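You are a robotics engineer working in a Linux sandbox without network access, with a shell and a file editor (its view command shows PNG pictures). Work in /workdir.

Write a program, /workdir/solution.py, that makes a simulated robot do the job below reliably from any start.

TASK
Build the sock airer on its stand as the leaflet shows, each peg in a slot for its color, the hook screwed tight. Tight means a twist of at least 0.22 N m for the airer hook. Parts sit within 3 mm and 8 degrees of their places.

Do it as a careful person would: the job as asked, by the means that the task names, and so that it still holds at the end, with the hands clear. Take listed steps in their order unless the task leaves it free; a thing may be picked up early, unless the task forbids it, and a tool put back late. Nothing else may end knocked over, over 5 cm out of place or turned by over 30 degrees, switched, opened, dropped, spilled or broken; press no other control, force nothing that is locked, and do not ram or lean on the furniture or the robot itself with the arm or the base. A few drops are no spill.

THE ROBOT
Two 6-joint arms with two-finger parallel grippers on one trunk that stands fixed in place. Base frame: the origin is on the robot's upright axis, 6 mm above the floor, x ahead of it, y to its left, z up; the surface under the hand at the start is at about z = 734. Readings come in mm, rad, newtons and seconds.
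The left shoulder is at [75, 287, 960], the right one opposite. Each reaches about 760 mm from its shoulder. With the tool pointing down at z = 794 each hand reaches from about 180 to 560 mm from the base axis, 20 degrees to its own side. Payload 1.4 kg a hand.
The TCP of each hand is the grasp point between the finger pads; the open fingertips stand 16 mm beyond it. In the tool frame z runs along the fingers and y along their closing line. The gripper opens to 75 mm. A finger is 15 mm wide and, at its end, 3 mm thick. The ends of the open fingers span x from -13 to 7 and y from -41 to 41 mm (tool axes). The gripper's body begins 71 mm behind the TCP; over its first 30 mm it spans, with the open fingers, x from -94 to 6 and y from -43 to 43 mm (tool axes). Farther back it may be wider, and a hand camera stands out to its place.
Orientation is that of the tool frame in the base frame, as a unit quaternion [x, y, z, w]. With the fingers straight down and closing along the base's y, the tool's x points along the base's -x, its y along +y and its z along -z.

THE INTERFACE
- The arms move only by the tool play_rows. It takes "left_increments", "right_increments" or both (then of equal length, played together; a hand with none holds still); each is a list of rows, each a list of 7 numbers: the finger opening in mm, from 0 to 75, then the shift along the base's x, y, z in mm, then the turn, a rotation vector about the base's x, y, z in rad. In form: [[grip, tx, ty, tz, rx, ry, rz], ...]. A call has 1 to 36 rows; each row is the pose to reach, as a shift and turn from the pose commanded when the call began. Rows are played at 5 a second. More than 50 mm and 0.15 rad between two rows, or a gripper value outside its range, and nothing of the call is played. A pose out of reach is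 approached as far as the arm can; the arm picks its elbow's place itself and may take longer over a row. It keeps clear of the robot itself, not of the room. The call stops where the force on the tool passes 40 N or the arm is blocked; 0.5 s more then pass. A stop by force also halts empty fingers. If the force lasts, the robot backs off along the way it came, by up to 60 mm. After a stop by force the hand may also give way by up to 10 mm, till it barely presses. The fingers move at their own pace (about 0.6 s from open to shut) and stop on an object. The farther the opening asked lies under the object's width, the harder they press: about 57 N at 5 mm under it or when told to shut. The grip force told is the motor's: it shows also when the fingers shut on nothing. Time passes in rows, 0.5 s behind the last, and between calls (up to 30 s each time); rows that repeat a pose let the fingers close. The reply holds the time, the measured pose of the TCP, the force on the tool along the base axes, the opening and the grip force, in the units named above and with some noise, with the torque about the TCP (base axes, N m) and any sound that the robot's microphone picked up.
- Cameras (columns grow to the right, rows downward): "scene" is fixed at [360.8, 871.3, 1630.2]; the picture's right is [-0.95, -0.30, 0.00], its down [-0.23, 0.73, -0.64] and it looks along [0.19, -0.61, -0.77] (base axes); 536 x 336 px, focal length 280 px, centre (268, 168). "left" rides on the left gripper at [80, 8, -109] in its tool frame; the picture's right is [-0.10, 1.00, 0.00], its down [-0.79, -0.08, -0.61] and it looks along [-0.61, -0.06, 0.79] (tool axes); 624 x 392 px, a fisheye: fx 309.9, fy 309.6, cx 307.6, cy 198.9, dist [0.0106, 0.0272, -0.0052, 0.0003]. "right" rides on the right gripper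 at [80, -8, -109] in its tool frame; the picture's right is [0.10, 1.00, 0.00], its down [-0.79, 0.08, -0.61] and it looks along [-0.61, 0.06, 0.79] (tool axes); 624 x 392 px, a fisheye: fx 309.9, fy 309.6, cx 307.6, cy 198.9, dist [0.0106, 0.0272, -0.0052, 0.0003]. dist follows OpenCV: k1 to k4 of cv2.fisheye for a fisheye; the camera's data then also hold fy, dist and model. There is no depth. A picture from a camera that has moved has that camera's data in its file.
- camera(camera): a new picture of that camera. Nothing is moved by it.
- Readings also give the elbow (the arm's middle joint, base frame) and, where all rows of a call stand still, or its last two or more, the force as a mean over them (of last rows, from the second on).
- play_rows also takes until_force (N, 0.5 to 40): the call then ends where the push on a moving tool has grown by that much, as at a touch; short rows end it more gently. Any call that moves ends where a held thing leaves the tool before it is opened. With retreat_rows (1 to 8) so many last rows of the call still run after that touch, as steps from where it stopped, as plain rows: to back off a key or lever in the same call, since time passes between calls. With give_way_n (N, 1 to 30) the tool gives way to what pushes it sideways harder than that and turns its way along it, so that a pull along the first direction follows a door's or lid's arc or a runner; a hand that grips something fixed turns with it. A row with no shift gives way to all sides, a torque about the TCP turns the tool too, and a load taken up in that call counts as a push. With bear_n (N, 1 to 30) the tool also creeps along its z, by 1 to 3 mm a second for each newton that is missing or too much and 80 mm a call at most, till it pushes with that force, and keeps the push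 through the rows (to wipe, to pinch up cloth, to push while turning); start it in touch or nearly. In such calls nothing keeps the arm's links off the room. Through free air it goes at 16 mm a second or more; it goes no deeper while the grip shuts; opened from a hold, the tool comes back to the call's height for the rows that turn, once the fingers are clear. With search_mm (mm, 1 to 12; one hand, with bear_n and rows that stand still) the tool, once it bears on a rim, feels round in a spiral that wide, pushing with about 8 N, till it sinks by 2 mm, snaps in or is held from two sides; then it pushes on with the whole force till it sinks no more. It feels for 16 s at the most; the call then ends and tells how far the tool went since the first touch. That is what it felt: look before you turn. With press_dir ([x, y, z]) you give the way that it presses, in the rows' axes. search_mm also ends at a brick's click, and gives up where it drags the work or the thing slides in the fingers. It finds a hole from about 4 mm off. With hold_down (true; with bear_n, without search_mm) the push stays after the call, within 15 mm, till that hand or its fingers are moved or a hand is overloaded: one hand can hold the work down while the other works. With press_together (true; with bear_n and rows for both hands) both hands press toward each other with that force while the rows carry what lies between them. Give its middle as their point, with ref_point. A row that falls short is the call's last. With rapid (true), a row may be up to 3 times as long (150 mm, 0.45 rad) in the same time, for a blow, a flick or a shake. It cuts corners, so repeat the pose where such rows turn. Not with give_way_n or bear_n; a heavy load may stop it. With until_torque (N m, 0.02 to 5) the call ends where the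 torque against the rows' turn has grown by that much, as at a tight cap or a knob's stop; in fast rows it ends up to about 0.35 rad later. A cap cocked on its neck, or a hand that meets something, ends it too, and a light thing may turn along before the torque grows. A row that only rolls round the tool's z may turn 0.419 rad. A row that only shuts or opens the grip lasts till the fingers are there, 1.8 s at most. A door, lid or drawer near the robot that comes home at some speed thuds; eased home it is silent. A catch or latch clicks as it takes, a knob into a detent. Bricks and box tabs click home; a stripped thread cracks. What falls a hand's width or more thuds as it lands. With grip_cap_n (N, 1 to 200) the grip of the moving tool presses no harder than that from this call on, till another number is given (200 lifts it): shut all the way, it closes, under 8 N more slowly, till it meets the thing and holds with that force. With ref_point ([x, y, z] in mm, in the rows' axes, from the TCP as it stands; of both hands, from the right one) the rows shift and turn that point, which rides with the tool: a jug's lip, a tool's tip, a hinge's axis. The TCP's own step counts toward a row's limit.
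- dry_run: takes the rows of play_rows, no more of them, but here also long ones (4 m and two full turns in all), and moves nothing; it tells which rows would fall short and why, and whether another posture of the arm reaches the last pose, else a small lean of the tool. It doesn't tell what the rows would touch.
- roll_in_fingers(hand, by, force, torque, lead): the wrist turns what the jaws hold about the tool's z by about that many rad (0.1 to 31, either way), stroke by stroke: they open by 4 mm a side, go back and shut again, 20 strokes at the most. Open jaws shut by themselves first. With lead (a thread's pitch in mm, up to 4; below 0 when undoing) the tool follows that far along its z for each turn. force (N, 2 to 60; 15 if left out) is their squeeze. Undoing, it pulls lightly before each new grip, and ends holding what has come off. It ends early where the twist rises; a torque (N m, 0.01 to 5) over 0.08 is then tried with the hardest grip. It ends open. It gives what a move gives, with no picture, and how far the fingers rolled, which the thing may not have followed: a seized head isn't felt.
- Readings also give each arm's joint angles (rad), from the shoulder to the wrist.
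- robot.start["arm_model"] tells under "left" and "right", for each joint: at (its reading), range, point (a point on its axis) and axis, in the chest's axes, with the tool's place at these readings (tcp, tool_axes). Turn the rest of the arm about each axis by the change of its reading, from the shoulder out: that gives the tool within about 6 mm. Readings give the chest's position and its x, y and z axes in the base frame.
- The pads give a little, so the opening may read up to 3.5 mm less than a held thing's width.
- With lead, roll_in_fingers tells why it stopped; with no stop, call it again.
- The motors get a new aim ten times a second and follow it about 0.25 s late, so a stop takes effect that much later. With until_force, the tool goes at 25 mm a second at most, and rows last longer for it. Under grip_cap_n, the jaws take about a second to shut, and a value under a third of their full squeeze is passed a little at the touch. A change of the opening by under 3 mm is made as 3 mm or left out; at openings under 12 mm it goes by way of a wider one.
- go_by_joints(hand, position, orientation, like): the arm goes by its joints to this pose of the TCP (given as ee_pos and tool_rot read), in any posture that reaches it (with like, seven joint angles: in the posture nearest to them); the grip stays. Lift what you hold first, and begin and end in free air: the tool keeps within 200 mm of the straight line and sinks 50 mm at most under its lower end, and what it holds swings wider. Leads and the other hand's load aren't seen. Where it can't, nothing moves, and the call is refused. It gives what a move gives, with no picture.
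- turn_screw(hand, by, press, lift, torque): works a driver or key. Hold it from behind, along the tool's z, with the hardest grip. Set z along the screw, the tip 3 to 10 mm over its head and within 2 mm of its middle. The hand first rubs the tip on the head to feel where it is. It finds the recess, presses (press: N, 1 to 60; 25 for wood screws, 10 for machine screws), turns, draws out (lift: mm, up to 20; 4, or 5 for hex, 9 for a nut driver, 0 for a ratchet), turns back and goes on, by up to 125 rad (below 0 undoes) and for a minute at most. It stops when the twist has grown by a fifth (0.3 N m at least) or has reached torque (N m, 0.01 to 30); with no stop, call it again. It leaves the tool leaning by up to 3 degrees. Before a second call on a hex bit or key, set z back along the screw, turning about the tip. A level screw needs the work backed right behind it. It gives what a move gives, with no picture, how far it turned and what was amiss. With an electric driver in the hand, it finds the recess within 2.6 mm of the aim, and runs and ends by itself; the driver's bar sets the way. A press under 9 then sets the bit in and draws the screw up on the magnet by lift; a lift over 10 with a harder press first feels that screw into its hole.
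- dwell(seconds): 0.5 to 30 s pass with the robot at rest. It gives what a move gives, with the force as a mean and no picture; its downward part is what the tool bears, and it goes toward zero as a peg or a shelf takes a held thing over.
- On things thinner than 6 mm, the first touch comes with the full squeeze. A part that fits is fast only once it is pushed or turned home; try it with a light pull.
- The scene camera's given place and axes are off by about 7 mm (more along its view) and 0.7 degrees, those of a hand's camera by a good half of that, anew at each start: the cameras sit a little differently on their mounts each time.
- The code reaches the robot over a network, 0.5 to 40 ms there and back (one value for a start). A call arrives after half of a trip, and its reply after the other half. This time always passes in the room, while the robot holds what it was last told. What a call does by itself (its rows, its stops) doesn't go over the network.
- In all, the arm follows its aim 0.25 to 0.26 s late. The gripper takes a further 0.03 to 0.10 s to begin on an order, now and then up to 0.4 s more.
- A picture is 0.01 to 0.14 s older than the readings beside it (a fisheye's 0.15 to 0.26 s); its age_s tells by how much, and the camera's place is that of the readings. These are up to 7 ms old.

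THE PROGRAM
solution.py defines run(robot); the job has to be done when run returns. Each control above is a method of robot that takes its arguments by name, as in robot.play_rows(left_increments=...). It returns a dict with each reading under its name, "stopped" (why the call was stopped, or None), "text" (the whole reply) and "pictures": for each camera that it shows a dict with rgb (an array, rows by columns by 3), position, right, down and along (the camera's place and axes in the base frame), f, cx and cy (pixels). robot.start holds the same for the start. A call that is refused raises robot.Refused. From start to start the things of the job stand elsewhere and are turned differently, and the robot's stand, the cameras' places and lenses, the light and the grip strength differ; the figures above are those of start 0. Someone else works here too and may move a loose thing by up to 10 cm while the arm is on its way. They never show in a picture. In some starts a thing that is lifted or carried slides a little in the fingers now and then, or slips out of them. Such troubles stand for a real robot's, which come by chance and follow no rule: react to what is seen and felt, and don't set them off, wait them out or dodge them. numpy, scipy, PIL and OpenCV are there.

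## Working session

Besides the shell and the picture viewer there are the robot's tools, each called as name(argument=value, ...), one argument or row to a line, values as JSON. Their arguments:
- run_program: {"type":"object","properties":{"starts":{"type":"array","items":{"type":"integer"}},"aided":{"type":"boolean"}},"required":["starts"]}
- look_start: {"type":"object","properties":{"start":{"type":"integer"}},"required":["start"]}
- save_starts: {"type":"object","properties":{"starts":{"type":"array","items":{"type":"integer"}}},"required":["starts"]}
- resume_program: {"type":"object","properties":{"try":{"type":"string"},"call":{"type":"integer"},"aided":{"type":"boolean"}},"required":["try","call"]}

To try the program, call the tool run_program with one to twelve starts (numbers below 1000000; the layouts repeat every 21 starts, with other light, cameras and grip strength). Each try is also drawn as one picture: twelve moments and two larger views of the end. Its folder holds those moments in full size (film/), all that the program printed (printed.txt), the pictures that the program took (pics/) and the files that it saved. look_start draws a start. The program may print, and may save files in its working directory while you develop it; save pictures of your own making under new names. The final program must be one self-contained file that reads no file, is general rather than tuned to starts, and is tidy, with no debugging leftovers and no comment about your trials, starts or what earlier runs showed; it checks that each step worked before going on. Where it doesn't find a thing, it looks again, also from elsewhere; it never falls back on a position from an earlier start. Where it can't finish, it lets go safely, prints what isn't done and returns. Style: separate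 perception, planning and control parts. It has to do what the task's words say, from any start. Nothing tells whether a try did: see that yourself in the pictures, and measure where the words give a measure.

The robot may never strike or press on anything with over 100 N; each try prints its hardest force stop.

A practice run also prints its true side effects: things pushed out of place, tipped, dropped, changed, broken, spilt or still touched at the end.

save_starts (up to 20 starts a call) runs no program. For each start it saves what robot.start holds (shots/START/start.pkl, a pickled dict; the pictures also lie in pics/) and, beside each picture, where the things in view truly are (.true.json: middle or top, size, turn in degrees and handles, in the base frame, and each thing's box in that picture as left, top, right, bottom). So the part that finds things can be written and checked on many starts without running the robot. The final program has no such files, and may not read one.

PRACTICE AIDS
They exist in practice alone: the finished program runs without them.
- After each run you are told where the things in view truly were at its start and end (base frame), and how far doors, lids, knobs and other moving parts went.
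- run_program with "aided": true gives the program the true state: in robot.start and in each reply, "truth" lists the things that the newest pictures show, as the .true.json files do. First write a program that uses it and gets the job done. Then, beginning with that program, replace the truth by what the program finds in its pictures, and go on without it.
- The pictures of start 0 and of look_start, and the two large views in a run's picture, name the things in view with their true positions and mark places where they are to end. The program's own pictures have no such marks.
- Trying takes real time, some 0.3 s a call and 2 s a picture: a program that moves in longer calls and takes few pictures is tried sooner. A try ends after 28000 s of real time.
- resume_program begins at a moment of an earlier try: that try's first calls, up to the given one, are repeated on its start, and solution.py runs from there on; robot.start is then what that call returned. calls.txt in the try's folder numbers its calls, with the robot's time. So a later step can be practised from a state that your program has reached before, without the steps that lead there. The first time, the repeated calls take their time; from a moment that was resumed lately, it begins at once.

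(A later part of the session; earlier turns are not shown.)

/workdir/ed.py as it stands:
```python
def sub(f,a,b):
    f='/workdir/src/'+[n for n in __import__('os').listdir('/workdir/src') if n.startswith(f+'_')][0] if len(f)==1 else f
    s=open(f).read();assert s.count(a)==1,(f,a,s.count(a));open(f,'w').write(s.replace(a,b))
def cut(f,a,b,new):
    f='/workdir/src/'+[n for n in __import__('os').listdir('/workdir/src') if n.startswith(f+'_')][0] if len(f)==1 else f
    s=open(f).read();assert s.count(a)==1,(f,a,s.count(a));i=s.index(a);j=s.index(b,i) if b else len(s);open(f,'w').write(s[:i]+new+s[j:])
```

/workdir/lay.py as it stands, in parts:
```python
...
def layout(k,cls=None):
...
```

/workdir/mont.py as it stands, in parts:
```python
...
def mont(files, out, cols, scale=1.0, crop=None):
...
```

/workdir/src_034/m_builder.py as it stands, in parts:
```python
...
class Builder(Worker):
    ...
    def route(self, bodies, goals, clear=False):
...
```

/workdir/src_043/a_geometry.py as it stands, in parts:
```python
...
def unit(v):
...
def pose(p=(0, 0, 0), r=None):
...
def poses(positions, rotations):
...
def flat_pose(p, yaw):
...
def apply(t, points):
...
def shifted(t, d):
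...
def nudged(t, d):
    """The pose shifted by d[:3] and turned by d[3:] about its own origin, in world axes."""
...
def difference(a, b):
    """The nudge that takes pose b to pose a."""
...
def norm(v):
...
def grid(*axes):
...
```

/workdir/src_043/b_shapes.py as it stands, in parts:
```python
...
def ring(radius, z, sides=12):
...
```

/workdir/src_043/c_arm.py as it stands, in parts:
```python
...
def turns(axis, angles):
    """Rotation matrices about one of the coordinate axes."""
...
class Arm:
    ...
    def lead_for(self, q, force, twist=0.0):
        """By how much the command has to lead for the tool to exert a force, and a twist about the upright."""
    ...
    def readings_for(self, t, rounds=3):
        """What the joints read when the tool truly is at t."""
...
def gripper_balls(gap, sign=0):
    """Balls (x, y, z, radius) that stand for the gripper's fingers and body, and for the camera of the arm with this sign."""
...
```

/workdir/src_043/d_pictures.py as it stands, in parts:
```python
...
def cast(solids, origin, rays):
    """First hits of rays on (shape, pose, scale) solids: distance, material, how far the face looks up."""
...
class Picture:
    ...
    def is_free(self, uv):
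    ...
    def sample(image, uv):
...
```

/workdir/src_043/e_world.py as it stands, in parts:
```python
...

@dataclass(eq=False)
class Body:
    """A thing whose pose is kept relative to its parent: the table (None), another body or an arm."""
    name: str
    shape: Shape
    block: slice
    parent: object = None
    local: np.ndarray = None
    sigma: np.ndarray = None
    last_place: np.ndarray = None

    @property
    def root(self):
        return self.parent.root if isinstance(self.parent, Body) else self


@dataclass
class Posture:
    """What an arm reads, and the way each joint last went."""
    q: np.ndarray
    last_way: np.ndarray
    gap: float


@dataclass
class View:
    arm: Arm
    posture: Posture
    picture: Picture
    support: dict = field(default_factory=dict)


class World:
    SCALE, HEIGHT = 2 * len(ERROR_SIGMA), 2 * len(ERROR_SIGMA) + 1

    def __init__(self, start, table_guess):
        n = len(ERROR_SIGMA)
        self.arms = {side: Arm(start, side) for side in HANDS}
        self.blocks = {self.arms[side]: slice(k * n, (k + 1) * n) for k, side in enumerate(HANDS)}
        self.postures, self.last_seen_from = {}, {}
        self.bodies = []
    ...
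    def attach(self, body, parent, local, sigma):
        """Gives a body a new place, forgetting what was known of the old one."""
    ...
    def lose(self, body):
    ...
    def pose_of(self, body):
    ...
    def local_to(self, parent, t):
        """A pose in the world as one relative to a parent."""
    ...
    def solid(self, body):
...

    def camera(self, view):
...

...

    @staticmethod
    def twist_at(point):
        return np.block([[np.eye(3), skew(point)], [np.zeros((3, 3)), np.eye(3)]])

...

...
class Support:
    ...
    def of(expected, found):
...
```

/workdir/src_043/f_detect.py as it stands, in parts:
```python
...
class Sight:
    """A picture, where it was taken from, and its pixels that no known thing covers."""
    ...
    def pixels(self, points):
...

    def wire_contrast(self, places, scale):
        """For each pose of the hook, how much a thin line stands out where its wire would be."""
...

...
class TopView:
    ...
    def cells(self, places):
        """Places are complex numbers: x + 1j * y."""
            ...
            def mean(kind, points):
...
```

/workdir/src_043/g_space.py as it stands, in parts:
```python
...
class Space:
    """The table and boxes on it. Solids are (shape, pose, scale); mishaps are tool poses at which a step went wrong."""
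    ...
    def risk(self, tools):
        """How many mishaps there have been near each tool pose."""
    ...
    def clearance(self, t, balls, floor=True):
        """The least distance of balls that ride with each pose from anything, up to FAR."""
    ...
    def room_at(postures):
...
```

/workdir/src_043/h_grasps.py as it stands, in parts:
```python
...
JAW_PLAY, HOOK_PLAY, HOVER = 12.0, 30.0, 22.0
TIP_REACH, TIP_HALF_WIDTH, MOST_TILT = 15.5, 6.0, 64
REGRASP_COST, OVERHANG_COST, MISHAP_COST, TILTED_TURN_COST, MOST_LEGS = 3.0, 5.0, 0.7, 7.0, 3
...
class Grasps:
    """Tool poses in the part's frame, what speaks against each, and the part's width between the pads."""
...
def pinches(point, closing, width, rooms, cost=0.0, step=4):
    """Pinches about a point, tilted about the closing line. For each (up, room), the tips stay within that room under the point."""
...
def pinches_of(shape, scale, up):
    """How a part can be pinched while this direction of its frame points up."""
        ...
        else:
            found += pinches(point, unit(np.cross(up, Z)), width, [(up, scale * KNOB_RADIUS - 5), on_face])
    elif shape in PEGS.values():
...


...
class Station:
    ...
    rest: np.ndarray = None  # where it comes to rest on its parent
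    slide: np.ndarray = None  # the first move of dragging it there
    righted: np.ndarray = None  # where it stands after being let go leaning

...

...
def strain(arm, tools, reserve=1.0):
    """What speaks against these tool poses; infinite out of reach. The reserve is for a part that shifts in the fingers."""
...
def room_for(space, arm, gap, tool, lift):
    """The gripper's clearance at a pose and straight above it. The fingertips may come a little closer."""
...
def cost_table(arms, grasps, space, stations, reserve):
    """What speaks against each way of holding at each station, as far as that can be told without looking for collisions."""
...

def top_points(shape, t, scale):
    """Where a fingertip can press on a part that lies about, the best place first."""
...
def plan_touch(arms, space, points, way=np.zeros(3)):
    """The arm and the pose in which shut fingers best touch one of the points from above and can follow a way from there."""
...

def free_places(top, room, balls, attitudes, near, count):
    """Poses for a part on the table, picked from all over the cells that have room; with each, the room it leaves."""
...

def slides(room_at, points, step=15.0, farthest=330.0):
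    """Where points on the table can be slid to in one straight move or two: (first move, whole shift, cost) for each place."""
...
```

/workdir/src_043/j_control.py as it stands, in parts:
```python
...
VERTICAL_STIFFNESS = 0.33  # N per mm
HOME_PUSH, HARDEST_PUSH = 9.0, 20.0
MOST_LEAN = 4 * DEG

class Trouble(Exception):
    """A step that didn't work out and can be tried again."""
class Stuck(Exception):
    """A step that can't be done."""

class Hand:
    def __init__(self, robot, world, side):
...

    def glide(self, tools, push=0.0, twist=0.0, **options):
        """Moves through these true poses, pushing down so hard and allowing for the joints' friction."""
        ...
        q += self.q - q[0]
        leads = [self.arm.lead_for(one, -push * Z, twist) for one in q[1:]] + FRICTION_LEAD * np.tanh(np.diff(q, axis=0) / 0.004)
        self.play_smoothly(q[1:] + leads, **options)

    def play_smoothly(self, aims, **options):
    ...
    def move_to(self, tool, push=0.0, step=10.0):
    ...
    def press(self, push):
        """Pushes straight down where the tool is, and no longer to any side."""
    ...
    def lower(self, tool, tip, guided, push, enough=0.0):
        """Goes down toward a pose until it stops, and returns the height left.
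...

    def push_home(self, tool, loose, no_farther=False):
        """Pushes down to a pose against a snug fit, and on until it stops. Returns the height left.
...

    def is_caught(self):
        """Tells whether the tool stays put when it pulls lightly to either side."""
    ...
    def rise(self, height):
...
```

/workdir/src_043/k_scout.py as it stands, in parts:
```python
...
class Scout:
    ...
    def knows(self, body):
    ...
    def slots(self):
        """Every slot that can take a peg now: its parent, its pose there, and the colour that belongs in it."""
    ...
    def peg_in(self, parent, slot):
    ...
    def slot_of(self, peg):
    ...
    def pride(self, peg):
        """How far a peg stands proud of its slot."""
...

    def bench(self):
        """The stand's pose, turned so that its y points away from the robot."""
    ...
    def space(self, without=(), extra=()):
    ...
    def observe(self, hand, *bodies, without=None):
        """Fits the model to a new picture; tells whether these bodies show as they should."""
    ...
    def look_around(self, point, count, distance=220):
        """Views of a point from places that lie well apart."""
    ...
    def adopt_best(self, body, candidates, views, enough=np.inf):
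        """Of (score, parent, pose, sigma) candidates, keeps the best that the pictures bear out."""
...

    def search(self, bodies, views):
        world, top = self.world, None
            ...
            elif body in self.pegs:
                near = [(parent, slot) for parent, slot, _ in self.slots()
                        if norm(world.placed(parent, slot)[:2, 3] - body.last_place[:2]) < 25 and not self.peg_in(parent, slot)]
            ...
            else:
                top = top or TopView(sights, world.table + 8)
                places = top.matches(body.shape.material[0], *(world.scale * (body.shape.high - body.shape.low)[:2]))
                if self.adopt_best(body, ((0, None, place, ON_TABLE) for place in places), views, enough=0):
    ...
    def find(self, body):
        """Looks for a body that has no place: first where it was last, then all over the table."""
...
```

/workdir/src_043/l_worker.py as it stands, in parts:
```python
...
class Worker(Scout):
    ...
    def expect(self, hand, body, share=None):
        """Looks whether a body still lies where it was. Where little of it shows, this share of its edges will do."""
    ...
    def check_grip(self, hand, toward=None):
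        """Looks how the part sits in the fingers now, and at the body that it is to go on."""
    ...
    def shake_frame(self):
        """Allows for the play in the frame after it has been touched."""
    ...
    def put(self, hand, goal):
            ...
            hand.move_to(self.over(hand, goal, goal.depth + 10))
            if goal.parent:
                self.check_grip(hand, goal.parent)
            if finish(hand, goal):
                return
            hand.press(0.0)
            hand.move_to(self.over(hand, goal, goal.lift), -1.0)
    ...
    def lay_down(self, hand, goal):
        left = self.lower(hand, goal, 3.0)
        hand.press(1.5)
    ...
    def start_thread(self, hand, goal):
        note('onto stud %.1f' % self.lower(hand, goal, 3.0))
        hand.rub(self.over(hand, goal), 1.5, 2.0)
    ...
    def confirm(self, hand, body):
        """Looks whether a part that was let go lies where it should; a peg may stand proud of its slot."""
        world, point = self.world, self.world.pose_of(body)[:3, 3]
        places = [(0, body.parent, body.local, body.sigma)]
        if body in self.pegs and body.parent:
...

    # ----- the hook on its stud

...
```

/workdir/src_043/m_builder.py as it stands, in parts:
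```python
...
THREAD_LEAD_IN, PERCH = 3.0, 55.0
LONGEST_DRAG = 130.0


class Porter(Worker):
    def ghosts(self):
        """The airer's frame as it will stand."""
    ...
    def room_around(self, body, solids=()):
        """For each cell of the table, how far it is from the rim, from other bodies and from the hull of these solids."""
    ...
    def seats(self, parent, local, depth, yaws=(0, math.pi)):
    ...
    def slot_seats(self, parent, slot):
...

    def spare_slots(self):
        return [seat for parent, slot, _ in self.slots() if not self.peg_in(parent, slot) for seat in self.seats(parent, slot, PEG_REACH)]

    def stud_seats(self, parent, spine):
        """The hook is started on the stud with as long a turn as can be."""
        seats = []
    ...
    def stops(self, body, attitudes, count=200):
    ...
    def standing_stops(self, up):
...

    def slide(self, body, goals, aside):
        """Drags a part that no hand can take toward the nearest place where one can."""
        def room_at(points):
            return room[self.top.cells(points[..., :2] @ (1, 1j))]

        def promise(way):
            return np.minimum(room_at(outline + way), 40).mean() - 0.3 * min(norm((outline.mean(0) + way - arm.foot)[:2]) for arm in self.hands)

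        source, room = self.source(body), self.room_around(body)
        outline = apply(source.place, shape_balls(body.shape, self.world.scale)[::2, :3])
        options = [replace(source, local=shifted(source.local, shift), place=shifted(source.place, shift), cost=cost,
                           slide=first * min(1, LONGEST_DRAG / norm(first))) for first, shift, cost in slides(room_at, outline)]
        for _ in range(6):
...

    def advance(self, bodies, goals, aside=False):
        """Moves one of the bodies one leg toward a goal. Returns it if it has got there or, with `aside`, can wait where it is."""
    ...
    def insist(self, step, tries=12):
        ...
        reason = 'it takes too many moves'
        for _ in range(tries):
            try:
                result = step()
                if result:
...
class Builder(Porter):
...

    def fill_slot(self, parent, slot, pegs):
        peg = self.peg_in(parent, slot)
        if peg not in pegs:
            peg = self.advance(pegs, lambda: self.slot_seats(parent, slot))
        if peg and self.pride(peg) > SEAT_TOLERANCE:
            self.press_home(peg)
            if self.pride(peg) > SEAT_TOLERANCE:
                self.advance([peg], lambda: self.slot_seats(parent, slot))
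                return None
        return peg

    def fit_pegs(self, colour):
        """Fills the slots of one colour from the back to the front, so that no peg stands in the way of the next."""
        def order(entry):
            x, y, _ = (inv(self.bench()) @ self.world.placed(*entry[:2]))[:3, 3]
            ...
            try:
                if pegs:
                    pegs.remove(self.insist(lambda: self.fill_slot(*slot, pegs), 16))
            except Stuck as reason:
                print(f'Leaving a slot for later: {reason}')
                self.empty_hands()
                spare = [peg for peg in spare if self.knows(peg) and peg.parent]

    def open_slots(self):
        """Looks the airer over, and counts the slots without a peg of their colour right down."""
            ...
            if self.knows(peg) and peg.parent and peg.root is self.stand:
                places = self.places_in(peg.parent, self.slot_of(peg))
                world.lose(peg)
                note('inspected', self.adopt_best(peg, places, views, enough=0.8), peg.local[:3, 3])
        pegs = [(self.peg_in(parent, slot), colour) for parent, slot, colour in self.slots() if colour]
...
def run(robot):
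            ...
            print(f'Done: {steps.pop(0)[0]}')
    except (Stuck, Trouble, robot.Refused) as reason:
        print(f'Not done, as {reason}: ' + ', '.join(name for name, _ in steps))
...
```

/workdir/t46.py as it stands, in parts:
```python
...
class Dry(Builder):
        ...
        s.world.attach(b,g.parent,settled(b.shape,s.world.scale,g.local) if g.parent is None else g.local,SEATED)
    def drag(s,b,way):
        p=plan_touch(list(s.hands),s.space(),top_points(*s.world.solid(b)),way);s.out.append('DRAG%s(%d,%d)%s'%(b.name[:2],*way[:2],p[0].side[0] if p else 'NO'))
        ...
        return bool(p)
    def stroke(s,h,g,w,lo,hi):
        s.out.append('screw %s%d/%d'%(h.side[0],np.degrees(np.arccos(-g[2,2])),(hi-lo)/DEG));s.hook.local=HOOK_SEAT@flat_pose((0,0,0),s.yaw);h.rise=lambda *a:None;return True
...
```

```bash
cd /workdir && cat > e.py <<'E'
from ed import *
# --- rocking
sub('j','''    def glide(self, tools, push=0.0, twist=0.0, **options):''','''    def glide(self, tools, push=0.0, twist=0.0, pulls=0.0, **options):''')
sub('j','''        leads = [self.arm.lead_for(one, -push * Z, twist) for one in q[1:]] + FRICTION_LEAD * np.tanh(np.diff(q, axis=0) / 0.004)
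        self.play_smoothly(q[1:] + leads, **options)''','''        leads = [self.arm.lead_for(one, force, twist) for one, force in zip(q[1:], np.broadcast_to(pulls - push * Z, (len(tools), 3)))]
        self.play_smoothly(q[1:] + leads + FRICTION_LEAD * np.tanh(np.diff(q, axis=0) / 0.004), **options)''')
cut('j','    def push_home(','    def is_caught','''    def rock(self, push):
        """Sways the tool round and round under a push, which frees a peg that has jammed askew."""
        ways, pivot = np.r_[ring(1, 0, 6), ring(1, 0, 6), ring(0.5, 0, 4), np.zeros((2, 3))], self.tool[:3, 3] - 25 * Z
        self.glide([pose(pivot, rot(ROCKING * np.cross(Z, way))) @ shifted(self.tool, -pivot) for way in ways], push, pulls=2.5 * ways)

    def push_home(self, tool, loose, no_farther=False):
        """Pushes down to a pose against a snug fit, and on until it sinks no more. Returns the height left.

        Above the height `loose` nothing should resist.
        """
        def height():
            return self.tool[2, 3] - tool[2, 3]

        before, push, lowest = np.inf, HOME_PUSH, 3 if no_farther else -20
        for _ in range(20):
            if height() < max(lowest, -8) or self.push > 7 and (height() > loose or before - height() < 5):
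                break
            before = height()
            self.move_to(shifted(tool, Z * (before - 9)), max(self.push, 1.0), 3.5)
        before = np.inf
        for _ in range(10):
            if not lowest < height() < loose:
                break
            self.rock(push)
            note('rocked %.0f N' % push, 'to %.1f' % height())
            if before - height() < 0.8:
                if height() < 0 or push >= HARDEST_PUSH:
                    break
                push += 4
            before = height()
        return height()

''')
sub('j','''HOME_PUSH, HARDEST_PUSH = 9.0, 20.0
MOST_LEAN = 4 * DEG''','''HOME_PUSH, HARDEST_PUSH = 12.0, 20.0
MOST_LEAN, ROCKING = 4 * DEG, 3.5 * DEG''')
# --- colour area
sub('f','''    def wire_contrast(self''','''    def coverage(self, solids, shape, places, scale):
        """For each place of a peg among these solids, how many more pixels of its colour it would cover than others."""
        picture, colour = self.picture, shape.material[0]
        caps = self.pixels(np.vstack([apply(t, scale * shape.pieces[0]) for t in places]))
        step = max(1, np.ptp(caps, axis=0).prod() / 2500) ** 0.5
        uv = grid(*map(np.arange, caps.min(0), caps.max(0), (step, step))).T
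        uv = uv[picture.is_free(uv)]
        if not len(uv):
            return np.zeros(len(places))
        origin, rays = self.camera[:3, 3], picture.lens.rays(uv) @ self.camera[:3, :3].T
        depth, material, _ = cast(solids, origin, rays)
        _, yellowness, redness = picture.sample(picture.features, uv[None])[0].T
        tint = {YELLOW: yellowness - 2.2 * np.abs(redness) - 0.24, BLUE: -0.5 * yellowness - 0.1, RED: 0.4 * redness - 0.19}[colour]
        votes = np.clip(tint / 0.12, -1, 1) * (material != colour) * step ** 2
        return np.array([votes @ (cast([(shape, t, scale)], origin, rays)[0] < depth) for t in places])

    def wire_contrast(self''')
cut('k','''    @staticmethod
    def places_in''','    def bench','')
sub('k','''    def search(self, bodies, views):''','''    def find_in_slot(self, peg, parent, slot, views):
        """Looks whether a peg is in a slot, and if it is right down or stands proud."""
        world = self.world
        solids = [world.solid(body) for body in world.bodies]
        places = [slot @ pose(r=rot(Y * lean * DEG)) @ pose(Z * height) for height in (0, *range(6, 55, 5))
                  for lean in (0, -12, 12)[:1 + 2 * (height > 20)]]
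        placed = [world.placed(parent, place) for place in places]
        scores = sum((Sight.of(world, view, world.bodies).coverage(solids, peg.shape, placed, world.scale) for view in views), np.zeros(len(places)))
        return self.adopt_best(peg, [(scores[k] / scores.max() - 0.1 * (k > 0), parent, places[k], PROUD if k else SEATED)
                                     for k in np.argsort(-scores)[:4] if scores[k] > max(0.7 * scores.max(), 20)], views)

    def search(self, bodies, views):''')
cut('k','''                near = [(parent, slot) for parent''','''            else:
                top = top or''','''                for parent, slot, _ in self.slots():
                    if norm(world.placed(parent, slot)[:2, 3] - body.last_place[:2]) < 22 and not self.peg_in(parent, slot):
                        self.find_in_slot(body, parent, slot, views)
''')
cut('l','''        world, point = self.world, self.world.pose_of(body)[:3, 3]
        places =''','    # ----- the hook on its stud','''        def shows_in(views):
            return self.adopt_best(body, [(0, *place)], views) if slot is None else self.find_in_slot(body, place[0], slot, views)

        world, point, place = self.world, self.world.pose_of(body)[:3, 3], (body.parent, body.local, body.sigma)
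        slot = self.slot_of(body) if body in self.pegs and body.parent else None
        if body.root is self.stand:
            self.shake_frame()
        self.observe(hand, *filter(None, [body.parent]), without=body)
        world.lose(body)
        if not (shows_in([hand.view]) or shows_in(self.look_around(point, 2))):
            raise Trouble(f'the {body.name} did not stay where it was put')
        note('seat', difference(body.local, place[1]) / np.r_[1, 1, 1, DEG, DEG, DEG])

    def touch(self, body, arm, tool, push):
        """Sets shut fingers down on or beside a body, and returns the hand."""
        hand, local = self.hands[arm], inv(self.world.pose_of(body)) @ tool
        hand.grip = 0.0
        self.go(hand, arm.readings_for(shifted(tool, Z * HOVER)))
        self.expect(hand, body, 0.45)
        hand.lower(pose((self.world.pose_of(body) @ local)[:3, 3], tool[:3, :3]), Z * TIP_REACH, 0, push)
        return hand

    def shove(self, body, push):
        """Pushes a part over the table with the fingertips, and looks where it has got to."""
        world = self.world
        self.mishaps.append(push.touch[1])
        hand = self.touch(body, *push.touch, 2.5)
        end = shifted(hand.tool, (push.contact + push.way - apply(hand.tool, Z * TIP_REACH)) * (1, 1, 0))
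        hand.move_to(end, 2.0, 7.0)
        hand.move_to(shifted(end, Z * HOVER - 8 * unit(push.way)))
        world.attach(body, None, world.local_to(None, push.place), body.sigma)
        views = self.look_around(push.place[:3, 3], 3, 260)
        world.lose(body)
        self.search([body], views)
        note('shoved', self.knows(body) and difference(world.pose_of(body), push.place) / np.r_[1, 1, 1, DEG, DEG, DEG])

    def press_home(self, peg):
        way = -Z * self.pride(peg)
        plan = plan_touch(list(self.hands), self.space([peg]), [apply(self.world.pose_of(peg), Z * CAP[2] * self.world.scale)], way)
        if not plan:
            raise Stuck('no hand can press the peg home')
        hand = self.touch(peg, *plan, 4.0)
        hand.push_home(shifted(hand.tool, -Z * self.pride(peg)), PEG_REACH)
        hand.press(0.0)
        hand.rise(HOVER + 8)
        self.confirm(hand, peg)

''')
sub('l','''            if goal.parent:
                self.check_grip(hand, goal.parent)
            if finish''','''            if goal.parent:
                self.check_grip(hand, goal.parent)
                if all(other is body for other in hand.view.support):
                    raise Trouble(f'the place for the {body.name} is not in sight')
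            if finish''')
# --- grasps
sub('h','''            found += pinches(point, unit(np.cross(up, Z)), width, [(up, scale * KNOB_RADIUS - 5), on_face])''',
'''            for lean in (0, -15 * DEG, 15 * DEG):
                room = scale * KNOB_RADIUS - 5 - 20 * abs(lean)
                found += pinches(point, rot(Z * lean) @ unit(np.cross(up, Z)), width, [(up, room), on_face], 3 * abs(lean))
            found += pinches(scale * Z * KNOB_TOP / 2 + 9 * unit(up * (1, 1, 0)), Z, scale * KNOB_TOP, [(up, 4.5)], 0.8)''')
sub('h','''    slide: np.ndarray = None  # the first move of dragging it there''','''    push: object = None  # the first of the pushes that get it there''')
cut('h','def top_points(','def free_places','''def plan_touch(arms, space, points, way, beside=None):
    """The arm and the pose in which shut fingers best touch one of the points from above and can follow a way from there.

    What is in the space `beside` has to be missed only at the start.
    """
    pitch, lean, roll = grid(np.arange(-32, 65, 6) * DEG, np.arange(-30, 31, 15) * DEG, np.arange(-90, 91, 45) * DEG)
    options = []
    for arm, (rank, point) in itertools.product(arms, enumerate(points)):
        r = turns(2, math.atan2(*(point - arm.foot)[1::-1])) @ turns(1, -pitch) @ turns(0, lean) @ turns(2, roll) @ DOWN
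        tools = poses(point + np.outer(np.abs(r[:, 2]) @ (TIP_HALF_WIDTH, 2, 0), Z) - (TIP_REACH - 0.5) * r[..., 2], r)
        costs = strain(arm, shifted(tools, np.array([0 * Z, Z * HOVER, way, way + Z * HOVER])[:, None]), 0.5).max(0)
        costs += 0.15 * rank + 1 + r[:, 2, 2] + 0.2 * np.abs(roll)
        options += [(cost, arm, tool) for cost, tool in zip(costs, tools) if np.isfinite(cost)]
    for _, arm, tool in sorted(options, key=lambda option: option[0]):
        balls = gripper_balls(0, arm.sign)
        path = shifted(tool, np.r_[np.linspace(way, 0 * Z, 2 + int(norm(way) / 20)), [Z * HOVER, way + Z * HOVER]])
        if all(space.clearance(one, balls[balls[:, 2] < 3]) > 3.5 for one in path) and not (beside and beside.clearance(tool, balls) < 0):
            return arm, tool
    return None


''')
cut('h','def slides(',None,'''@dataclass
class Push:
    """A fingertip's push against the side of a part on the table, and the part's pose after it."""
    contact: np.ndarray
    way: np.ndarray
    place: np.ndarray
    touch: tuple = None  # the arm and the tool's first pose


def pushes(filling, place, floor, room_at, lengths=(35, 70, 120), step=5):
    """The pushes that there is room for, with places in the table's plane as complex numbers. Pushed off its middle, a part turns."""
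    points = apply(place, filling) @ (1, 1j, 0)
    middle = points.mean()
    points = points - middle
    gyration, needed, rows = np.abs(points).mean() ** 2, np.minimum(room_at(middle + points[::5]) - 3, 12), []
    for normal in np.exp(0.5j * np.angle((points ** 2).mean())) * 1j ** np.arange(4):
        depth, half = (points / -normal).real.max(), (points / normal).imag.max()
        for offset, slant in grid(half * np.linspace(-0.85, 0.85, 7) if half > 25 else [0], (0, -0.4, 0.4) if depth < 20 else [0]).T:
            rows.append((normal, normal * np.exp(1j * slant), middle + 1j * normal * offset, depth / math.cos(slant), half))
    normal, way, start, depth, half = np.array(rows).T
    centre, turn, free = middle, 0.0, True
    for length in range(step, max(lengths) + 1, step):
        facing = normal * np.exp(1j * turn)
        lever, move = ((start + length * way - centre) / facing).imag, step * way / facing
        ahead = move.real * gyration / (gyration + lever ** 2)
        centre, turn = centre + facing * (ahead + 1j * np.clip(move.imag, -ahead / 2, ahead / 2)), turn - ahead * lever / gyration
        free &= (np.abs(lever) < half.real) & (room_at(centre[:, None] + np.outer(np.exp(1j * turn), points[::5])) > needed).all(1)
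        for k in np.flatnonzero(free) if length in lengths else ():
            contact, shift, before, after = (np.array([z.real, z.imag, 0]) for z in (start[k] - depth[k] * way[k], length * way[k], middle, centre[k]))
            yield Push(contact + Z * floor, shift, flat_pose(after, turn[k]) @ shifted(place, -before))


def push_routes(arms, space, solid, room_at, most=130):
    """(cost, pose, first push) for places that a part can be pushed to in a few moves, the most promising first."""
    def distance(point):
        return min(norm((point - arm.foot)[:2]) for arm in arms)

    def drawback(route):
        points = apply(route[1], filling[::10])
        return route[0] + abs(distance(points.mean(0)) - 0.6 * FINGER_REACH) / 20 - np.minimum(room_at(points @ (1, 1j, 0)), 80).mean() / 10

    (shape, place, scale), beside = solid, Space(-np.inf, [solid], fixtures=())
    filling, routes, frontier, seen = scale * shape.filling(), [], [(0.0, place, None)], set()
    for _ in range(4):
        fresh = []
        for cost, start, first in frontier:
            for push in pushes(filling, start, space.floor, room_at):
                cell = tuple((difference(push.place, place) / (25, 25, 1, 1, 1, 0.3)).round())
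                if cell in seen or distance(push.contact) > FINGER_REACH:
                    continue
                push.touch = first.touch if first else plan_touch(arms, space, push.contact - np.outer((9, 17, 28), unit(push.way)), push.way, beside)
                if push.touch:
                    seen.add(cell)
                    fresh.append((cost + 0.8 + norm(push.way) / 150 + (0 if first else space.risk(push.touch[1])), push.place, first or push))
        frontier = sorted(fresh, key=drawback)[:most]
        routes += frontier
    return sorted(routes, key=drawback)
''')
sub('h','TIP_REACH, TIP_HALF_WIDTH, MOST_TILT = 15.5, 6.0, 64','TIP_REACH, TIP_HALF_WIDTH, MOST_TILT, FINGER_REACH = 15.5, 6.0, 64, 700.0')
# --- porter
cut('m','    def slide(','    def advance','''    def slide(self, body, goals, aside):
        """Pushes a part that no hand can take toward the nearest place where one can."""
        source, room = self.source(body), self.room_around(body)
        routes = push_routes(list(self.hands), self.space([body]), self.world.solid(body), lambda points: room[self.top.cells(points)])
        if not routes:
            raise Stuck(f'no hand gets at the {body.name}')
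        options = [replace(source, place=place, cost=cost, push=push) for cost, place, push in routes]
        push = next((leg.source for leg in self.plan(options, goals, aside)), options[0]).push
        note('push', push.contact, push.way, push.touch[0].side)
        self.shove(body, push)

''')
sub('m','LONGEST_DRAG = 130.0\n','TIME_ALLOWED = 3600.0\n')
cut('m','    def spare_slots','    def stud_seats','''    def spare_slots(self):
        """Only the rack's: a peg that is pulled out of the airer lifts that off its stand."""
        return [seat for slot, _ in RACK_SLOTS if not self.peg_in(self.rack, pose(slot)) for seat in self.seats(self.rack, pose(slot), PEG_REACH)]

''')
sub('m','''        for _ in range(tries):
            try:
                result = step()''','''        for attempt in range(tries):
            if attempt > 1 and max(hand.reply['time_s'] for hand in self.hands.values()) > TIME_ALLOWED:
                raise OutOfTime(f'time is up and {reason}')
            try:
                result = step()''')
sub('j','''class Hand:''','''class OutOfTime(Exception):
    """The job has met with too much trouble to go on."""


class Hand:''')
sub('m','except (Stuck, Trouble, robot.Refused) as reason','except (Stuck, Trouble, OutOfTime, robot.Refused) as reason')
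sub('m','''    except Stuck as reason:
        print(f'The hands''','''    except (Stuck, OutOfTime) as reason:
        print(f'The hands''')
cut('m','    def fill_slot','    def fit_pegs','''    def fill_slot(self, parent, slot, pegs):
        """Does the next thing that it takes to get one of the pegs right down into a slot. Returns the peg once it is."""
        for peg in pegs:
            self.find(peg)
        peg = self.peg_in(parent, slot)
        if not peg or self.pride(peg) > PEG_REACH - LOOSE_LENGTH:
            self.advance([peg] if peg else pegs, lambda: self.slot_seats(parent, slot))
        elif self.pride(peg) > SEAT_TOLERANCE:
            self.press_home(peg)
        else:
            return peg
        return None

''')
sub('m','''                if pegs:
                    pegs.remove(self.insist(lambda: self.fill_slot(*slot, pegs), 16))
''','''                if pegs:
                    self.insist(lambda: self.fill_slot(*slot, pegs), 16)
''')
sub('m','''                spare = [peg for peg in spare if self.knows(peg) and peg.parent]
''','''                spare = [peg for peg in spare if self.knows(peg) and peg.parent]
            spare = [peg for peg in spare if not (self.knows(peg) and peg.root is self.stand)]
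''')
sub('m','''                places = self.places_in(peg.parent, self.slot_of(peg))
                world.lose(peg)
                note('inspected', self.adopt_best(peg, places, views, enough=0.8), peg.local[:3, 3])''','''                parent, slot = peg.parent, self.slot_of(peg)
                world.lose(peg)
                self.find_in_slot(peg, parent, slot, views)
                note('inspected', self.knows(peg), peg.local[:3, 3])''')
sub('l','''        note('onto stud %.1f' % self.lower(hand, goal, 3.0))''','''        self.lower(hand, goal, 3.0)''')
cut('t46.py','    def drag(','    def stroke','''    def shove(s,b,p):
        s.out.append('PUSH%s(%d,%d)%s%d'%(b.name[:2],*p.way[:2],p.touch[0].side[0],np.degrees(np.arccos(-p.touch[1][2,2]))));s.mishaps.append(p.touch[1])
        b.local=s.world.local_to(None,nudged(p.place,s.rng.normal(size=6)*(4,4,0,0,0,.08)))
''')
E
python3 e.py && sed -n '/^class Body/,/    def camera(/p' src/e_world.py | grep -v "^$" | sed -n '/def lose/,/^    def [a-k]/p' | head -24; for k in 5 11 14; do timeout 280 python3 t46.py $k $k 2>&1 | head -12 | sed 's/pe\([0-9]\)/\1/g' | cut -c1-330 | head -1 & done; wait
```

```text
    def lose(self, body):
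        if body in self.bodies:
            body.last_place = self.pose_of(body)[:3, 3]
            self.bodies.remove(body)
    def local_pose(self, body):
        d = self.x[body.block]
        return body.local @ pose(d[:3], rot(d[3:]))
    def sized(self, t):
        return pose(t[:3, 3] * self.scale, t[:3, :3])
    def tool(self, arm):
        posture = self.postures[arm]
        return arm.true_tool(posture.q, posture.last_way)
    def pose_of(self, body):
        return self.placed(body.parent, self.local_pose(body))
    def local_to(self, parent, t):
        """A pose in the world as one relative to a parent."""
        if parent is None:
            return shifted(t, -Z * self.table)
        if isinstance(parent, Arm):
            return inv(self.tool(parent)) @ t
        t = inv(self.pose_of(parent)) @ t
        return pose(t[:3, 3] / self.scale, t[:3, :3])
    def placed(self, parent, local):
        if parent is None:
5 54s lho50_ PUSHco(-60,-103)r53 rco48_ | lsp8 | lcr16 lcr16 lcr40 | rco48 | lho8T175 screw l12/191 | l25 l31 l25 l46 r35 r16R l20 | l33^3.1Pl34 l35 l46 l19 r23 l32 | r41 r17R l16 | |
14 73s PUSHho(34,5)r52 | lsp48 | lcr32 lcr32 lcr48 | rco48^6.0 lco32 | STUCK no hand gets at the hook | | | |
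11 102s PUSHho(16,-30)r40 rho40_ rho53_ rho48_ rcr24_ | lsp16 | lcr24 rcr24 lcr32 | rco24 | rho28T100 screw l12/191 | l28 l47 r28 r22 r16 r45x | l41 r37 l49^2.5Pl34 r15 r15 r33 | r16 r15R l32 | |
```

```bash
cd /workdir && cat t20.py; cat > t75.py <<'E'
from t46 import *
A.note=lambda *a:None
ims=[]
for k in map(int,sys.argv[1:]):
    J,W=layout(k,Dry);table(J);h=J.hook;t=W.pose_of(h)
    P=pinches_of(HOOK,W.scale,t[2,:3]);print(k,t[:3,3],'axis',t[:3,2].round(2),'up',t[2,:3].round(2),len(P),'face',sum(p[2]<23 for p in P),'stand',W.pose_of(J.stand)[:3,3])
    sp=J.space([h])
    for arm in J.hands:
        T=np.array([t@p[0] for p in P]);s=np.maximum(strain(arm,T),strain(arm,shifted(T,Z*22)))
        print('  ',arm.side,[(int(P[i][2]),int(np.degrees(np.arccos(-T[i][2,2]))),round(float(room_for(sp,arm,P[i][2]+12,T[i],22)))) for i in np.flatnonzero(np.isfinite(s))][:30])
    im=cv2.imread(glob.glob(f'shots/{k}/pics/*scene.png')[0]);ims.append(im[10:260,90:490])
mont(ims,'v/m.png',2,2)
E
python3 t75.py 11 14 13 16
```

```text
from lay import *
def table(J):
    W=J.world;b=J.bench()
    J.top=TopView([],W.table);kit=np.vstack([apply(t,shape_balls(sh,s)[:,:3]) for sh,t,s in map(W.solid,W.bodies)]);kit=apply(inv(b),kit)
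    J.table_top=J.top.region(apply(b,corners((kit[:,0].min()-80,min(-222,kit[:,1].min()-20),0),(max(640,kit[:,0].max()+140),max(130,kit[:,1].max()+15),1))))
if __name__=='__main__':
  for k in map(int,sys.argv[1:]):
    J,W=layout(k,Builder);table(J);t=time.time();print(k,[b.name for b in W.bodies if b.name not in('peg','stand','rack') and J.in_the_way(b)])
    for b in J.bars:
        if J.in_the_way(b): J.route([b],J.seats(J.stand,SPINE_SEAT@BAR_SEATS[0],33),True)
    if J.in_the_way(J.cover): J.route([J.cover],J.seats(J.stand,SPINE_SEAT@COVER_SEAT,21),True)
    legs=J.route([J.hook],J.standing_stops(J.hook));print(time.time()-t)
    for l in legs or []: print([np.degrees(np.arccos(-(s.place@l.grasp)[2,2])).round() for s in (l.source,l.goal)],np.degrees(np.arccos(l.goal.local[2,2])))
11 [591.1  11.3 751.6] axis [ 0.9  0.4 -0.2] up [-0.3  0.9 -0.2] 258 face 60 stand [481.1  37.9 735.1]
   left [(27, 64, -29), (27, 60, -23), (27, 56, -17), (27, 52, -6), (27, 48, -5), (27, 44, -5), (27, 40, -7), (27, 64, -26), (27, 61, -15), (27, 57, -10), (27, 53, -5), (27, 49, -5), (27, 45, -5), (27, 42, -8), (27, 38, -12), (27, 34, -13), (27, 31, -8), (27, 27, -13), (27, 24, -9), (27, 64, -21), (27, 61, -20), (27, 57, -9), (19, 64, -17), (19, 60, -7), (19, 56, 4), (19, 52, 15), (19, 48, 18), (19, 44, 18)]
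   right [(27, 64, -29), (27, 60, -18), (27, 56, -7), (27, 52, -1), (27, 48, 7), (27, 44, 8), (27, 40, 8), (27, 36, 7), (27, 32, 6), (27, 64, -21), (27, 61, -11), (27, 57, -4), (27, 53, 2), (27, 49, 4), (27, 45, 6), (27, 42, 7), (27, 38, 3), (27, 34, 1), (27, 64, -26), (27, 61, -15), (27, 57, -7), (27, 53, 1), (27, 49, 8), (27, 45, 8), (27, 42, 8), (27, 38, 8), (27, 34, 7)]
14 [ 740.2 -106.6  756.7] axis [-0.1  1.  -0.2] up [-0.3  0.9 -0.2] 256 face 58 stand [576.2  85.1 738.5]
   left []
   right [(21, 64, -13), (21, 60, -6), (21, 56, -5)]
13 [ 368.2 -507.3  746.6] axis [ 0.6  0.8 -0.2] up [-0.3  0.9 -0.2] 258 face 60 stand [573.3  35.1 729.8]
   left []
   right [(27, 56, -7), (27, 52, 3), (27, 48, 8), (27, 44, 8), (27, 40, 8), (27, 36, 8), (27, 32, 8), (27, 28, 8), (27, 24, 8), (27, 20, 7), (27, 16, 7), (27, 12, 7), (27, 8, 7), (27, 4, 7), (27, 0, 7), (27, 4, 7), (27, 8, 7), (27, 12, 7), (27, 16, 3), (27, 20, -2), (27, 24, -10), (27, 28, -13), (27, 32, -16), (27, 36, -22), (27, 40, -23), (27, 44, -24), (27, 48, -24), (27, 52, -31), (27, 56, -34), (27, 60, -35)]
16 [688.   17.3 758.1] axis [-0.9  0.2 -0.2] up [-0.3  0.9 -0.2] 258 face 60 stand [588.6  52.7 741.2]
   left [(27, 64, -25), (27, 60, -18), (27, 56, -14), (27, 52, -11), (27, 48, -8), (27, 64, -26), (27, 61, -23), (27, 57, -17), (27, 53, -12), (27, 64, -26), (27, 61, -18), (27, 57, -13), (27, 53, -9), (27, 49, -4), (27, 45, 2)]
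   right [(27, 64, -26), (27, 61, -23), (27, 57, -17), (27, 53, -12), (19, 64, -23)]
```

View /workdir/v/m.png

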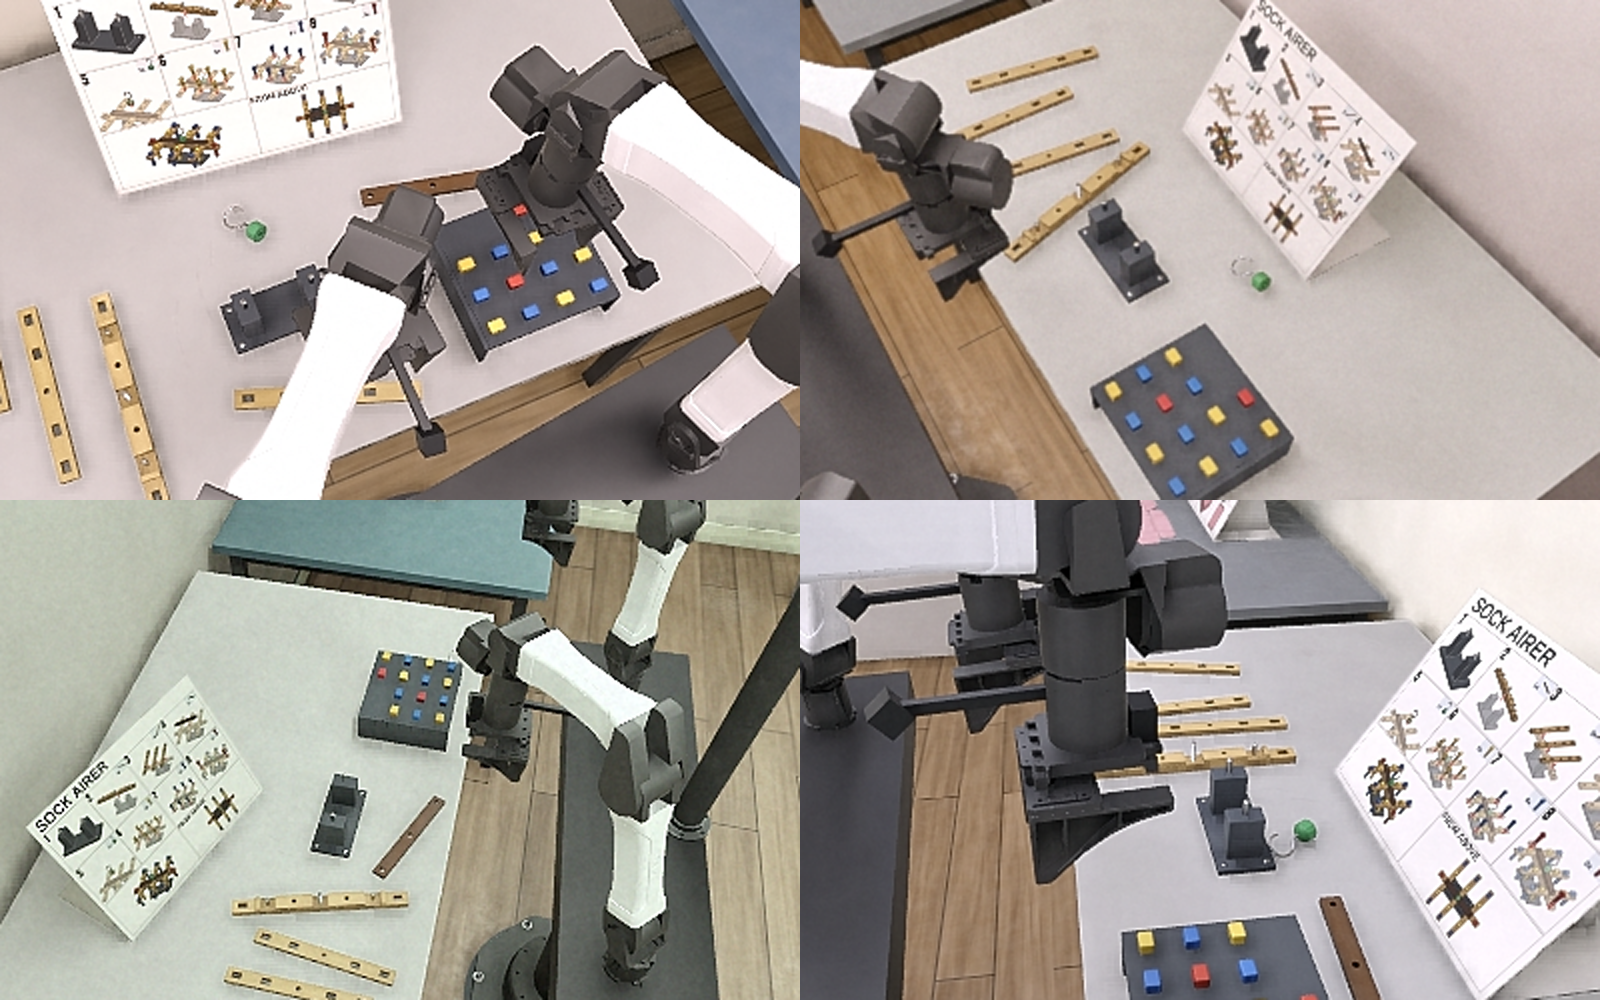

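```bash
cd /workdir && cat > t76.py <<'E'
from t46 import *
J,W=layout(14,Dry);arm=W.arms['right'];sp=Space(W.table,[])
for r in range(680,780,10):
    p=plan_touch([arm],sp,[arm.foot+(r,0,W.table)],-X*30);print(r,p and (arm.readings_for(p[1])/DEG,round(np.degrees(np.arccos(-p[1][2,2])))))
print(arm.low/DEG,arm.high/DEG)
J,W=layout(11,Dry);table(J);h=J.hook;src=J.source(h);att=src.place[:3,:3]
G=Grasps.of(pinches_of(HOOK,W.scale,att[2]),pinches_of(HOOK,W.scale,Z));arms=list(J.hands);later=J.space([h],J.ghosts());goals=J.stud_seats(J.stand,SPINE_SEAT)
st=J.standing_stops(att[2]);ly=J.stops(h,[att]);print(len(st),len(ly))
for name,S in(('src',[src]),('stand',st),('lying',ly),('goals',goals)):
    T=np.isfinite(cost_table(arms,G,later,S,1)).reshape(len(S),2,-1);g=T.any((0,1));print(name,T.any((1,2)).sum(),'grasps',g.sum(),'not upright-only',(g&~G.upright_only).sum())
    if name=='stand': gs=g
    if name=='lying': print('common',[(int(G.widths[i]),(G.tools[i][:3,2]).round(2)) for i in np.flatnonzero(g&gs)])
E
python3 t76.py; timeout 60 python3 t46.py 11 | head -8 | cut -c1-420 | sed 's/array//g;s/np.float64//g'
```

```text
680 (array([-3.2, 73.1, 56.9, -2. , 87.5, 43. ]), 52)
690 (array([  3.1,  76.2,  50.4,   1.4,  92.5, -43.1]), 52)
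700 (array([  3.2,  76.6,  54.5,  -9.1,  92.7, -43.3]), 58)
710 (array([  0.5,  78.3,  51.7,  -1.9, 105.4,  90.3]), 54)
720 (array([  0.5,  80.2,  53.3, -11.5, 105.4,  90.2]), 59)
730 (array([ -0.4,  83.5,  46.2,  -7.6,  74.6, -90.2]), 59)
740 (array([ -0.4,  87.8,  37.1,  -2.8,  74.6, -90.2]), 59)
750 (array([ -0.4,  95.9,  20.1,   6.1,  74.6, -90.2]), 59)
760 None
770 None
[-148.   -88.    11.5  -88.     2.  -118. ] [173. 118. 175.  88. 178. 118.]
600 200
src 1 grasps 25 not upright-only 25
stand 529 grasps 195 not upright-only 31
lying 198 grasps 158 not upright-only 158
common [(27, array([ 0.3, -0.8, -0.4])), (27, array([ 0.3, -0.8, -0.5])), (27, array([ 0.3, -0.8, -0.6])), (27, array([ 0.3, -0.7, -0.6])), (27, array([ 0.1, -0.9, -0.4])), (27, array([ 0.1, -0.9, -0.5])), (27, array([ 0.1, -0.8, -0.6])), (27, array([ 0.5, -0.7, -0.4])), (27, array([ 0.5, -0.7, -0.5])), (27, array([ 0.5, -0.7, -0.6])), (27, array([ 0.4, -0.6, -0.7])), (27, array([ 0.5, -0.7, -0.6]))]
goals 84 grasps 105 not upright-only 21
route hook inf []
route hook 20.9 [('right', '90', 'w19', ([-12.2,  17.9,   9.7]), ([ 635.8, -146.7,  751.6]), np.float32(0.6306975)), ('right', '64', 'w27', ([-5.4, 14.9, 15.2]), ([ 622.7, -134.3,  738.9]), (1.171345149608257)), ('right', '44', 'w27', ([-3.6,  9.9, 18.3]), ([481. ,  38. , 846.5]), 0.8)]
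push [592.9  27.1 735.3] [ 16.5 -30.9   0. ] right
route hook 16.3 [('right', '140', 'w27', ([-1.9,  5.2,  0.9]), ([ 629.9, -197.6,  751.6]), np.float32(0.225)), ('right', '90', 'w19', ([-18.1,  13.3,   9.7]), ([ 648.5, -174.3,  751.6]), np.float32(0.031860236)), ('right', '56', 'w27', ([-4.7, 12.8, 16.6]), ([481. ,  38. , 846.5]), 0.8)]
route hook inf []
route hook 12.3 [('right', '90', 'w19', ([-18.1,  13.3,   9.7]), ([ 666.9, -209.6,  751.6]), 0.0), ('right', '56', 'w27', ([-4.7, 12.8, 16.6]), ([481. ,  38. , 846.5]), 0.8)]
route hook 15.2 [('right', '90', 'w19', ([-18.1,  13.3,   9.7]), ([ 630.2, -312.7,  751.6]), np.float32(0.3761626)), ('right', '48', 'w27', ([-7.1, 10.1, 18.4]), ([ 604.6, -236. ,  737.2]), (0.8369090373690392)), ('right', '28', 'w27', ([-5.6, -3.2, 19.5]), ([481. ,  38. , 846.5]), 1.5)]
route hook 8.1 [('right', '52', 'w27', ([-4.3, 11.8, 17.3]), ([ 621.5, -257.8,  738.9]), (0.5111126056629445)), ('right', '28', 'w27', ([ 5.6,  3.2, 19.5]), ([481. ,  38. , 846.5]), 1.5)]Traceback (most recent call last):
  File "/workdir/t46.py", line 30, in <module>
    try: step();J.out.append('|')
         ~~~~^^
  File "/workdir/src/m_builder.py", line 219, in clear_site
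    self.insist(lambda: self.advance([body], goals, aside=True), 7)
    ~~~~~~~~~~~^^^^^^^^^^^^^^^^^^^^^^^^^^^^^^^^^^^^^^^^^^^^^^^^^^^^
  File "/workdir/src/m_builder.py", line 189, in insist
    result = step()
  File "/workdir/src/m_builder.py", line 219, in <lambda>
    self.insist(lambda: self.advance([body], goals, aside=True), 7)
                        ~~~~~~~~~~~~^^^^^^^^^^^^^^^^^^^^^^^^^^^
  File "/workdir/src/m_builder.py", line 153, in advance
    goal = next((leg.goal for leg in self.plan([self.source(body)], goals, aside)), goal)
                                     ~~~~~~~~~^^^^^^^^^^^^^^^^^^^^^^^^^^^^^^^^^^^
  File "/workdir/src/m_builder.py", line 116, in plan
    note('route', body.name, '%.1f' % cost, [(leg.arm.side, '%.0f' % np.degrees(np.arccos(-leg.grasp[2, 2])), 'w%.0f' % leg.width, leg.grasp[:3, 3], leg.goal.place[:3, 3], leg.goal.cost) for leg in legs])
    ~~~~^^^^^^^^^^^^^^^^^^^^^^^^^^^^^^^^^^^^^^^^^^^^^^^^^^^^^^^^^^^^^^^^^^^^^^^^^^^^^^^^^^^^^^^^^^^^^^^^^^^^^^^^^^^^^^^^^^^^^^^^^^^^^^^^^^^^^^^^^^^^^^^^^^^^^^^^^^^^^^^^^^^^^^^^^^^^^^^^^^^^^^^^^^^^^^^^^^^^
  File "/workdir/harness.py", line 21, in log
    def log(*a): print(*a,file=LOG,flush=True)
                 ~~~~~^^^^^^^^^^^^^^^^^^^^^^^^
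BrokenPipeError: [Errno 32] Broken pipe
Exception ignored on flushing sys.stdout:
BrokenPipeError: [Errno 32] Broken pipe
```

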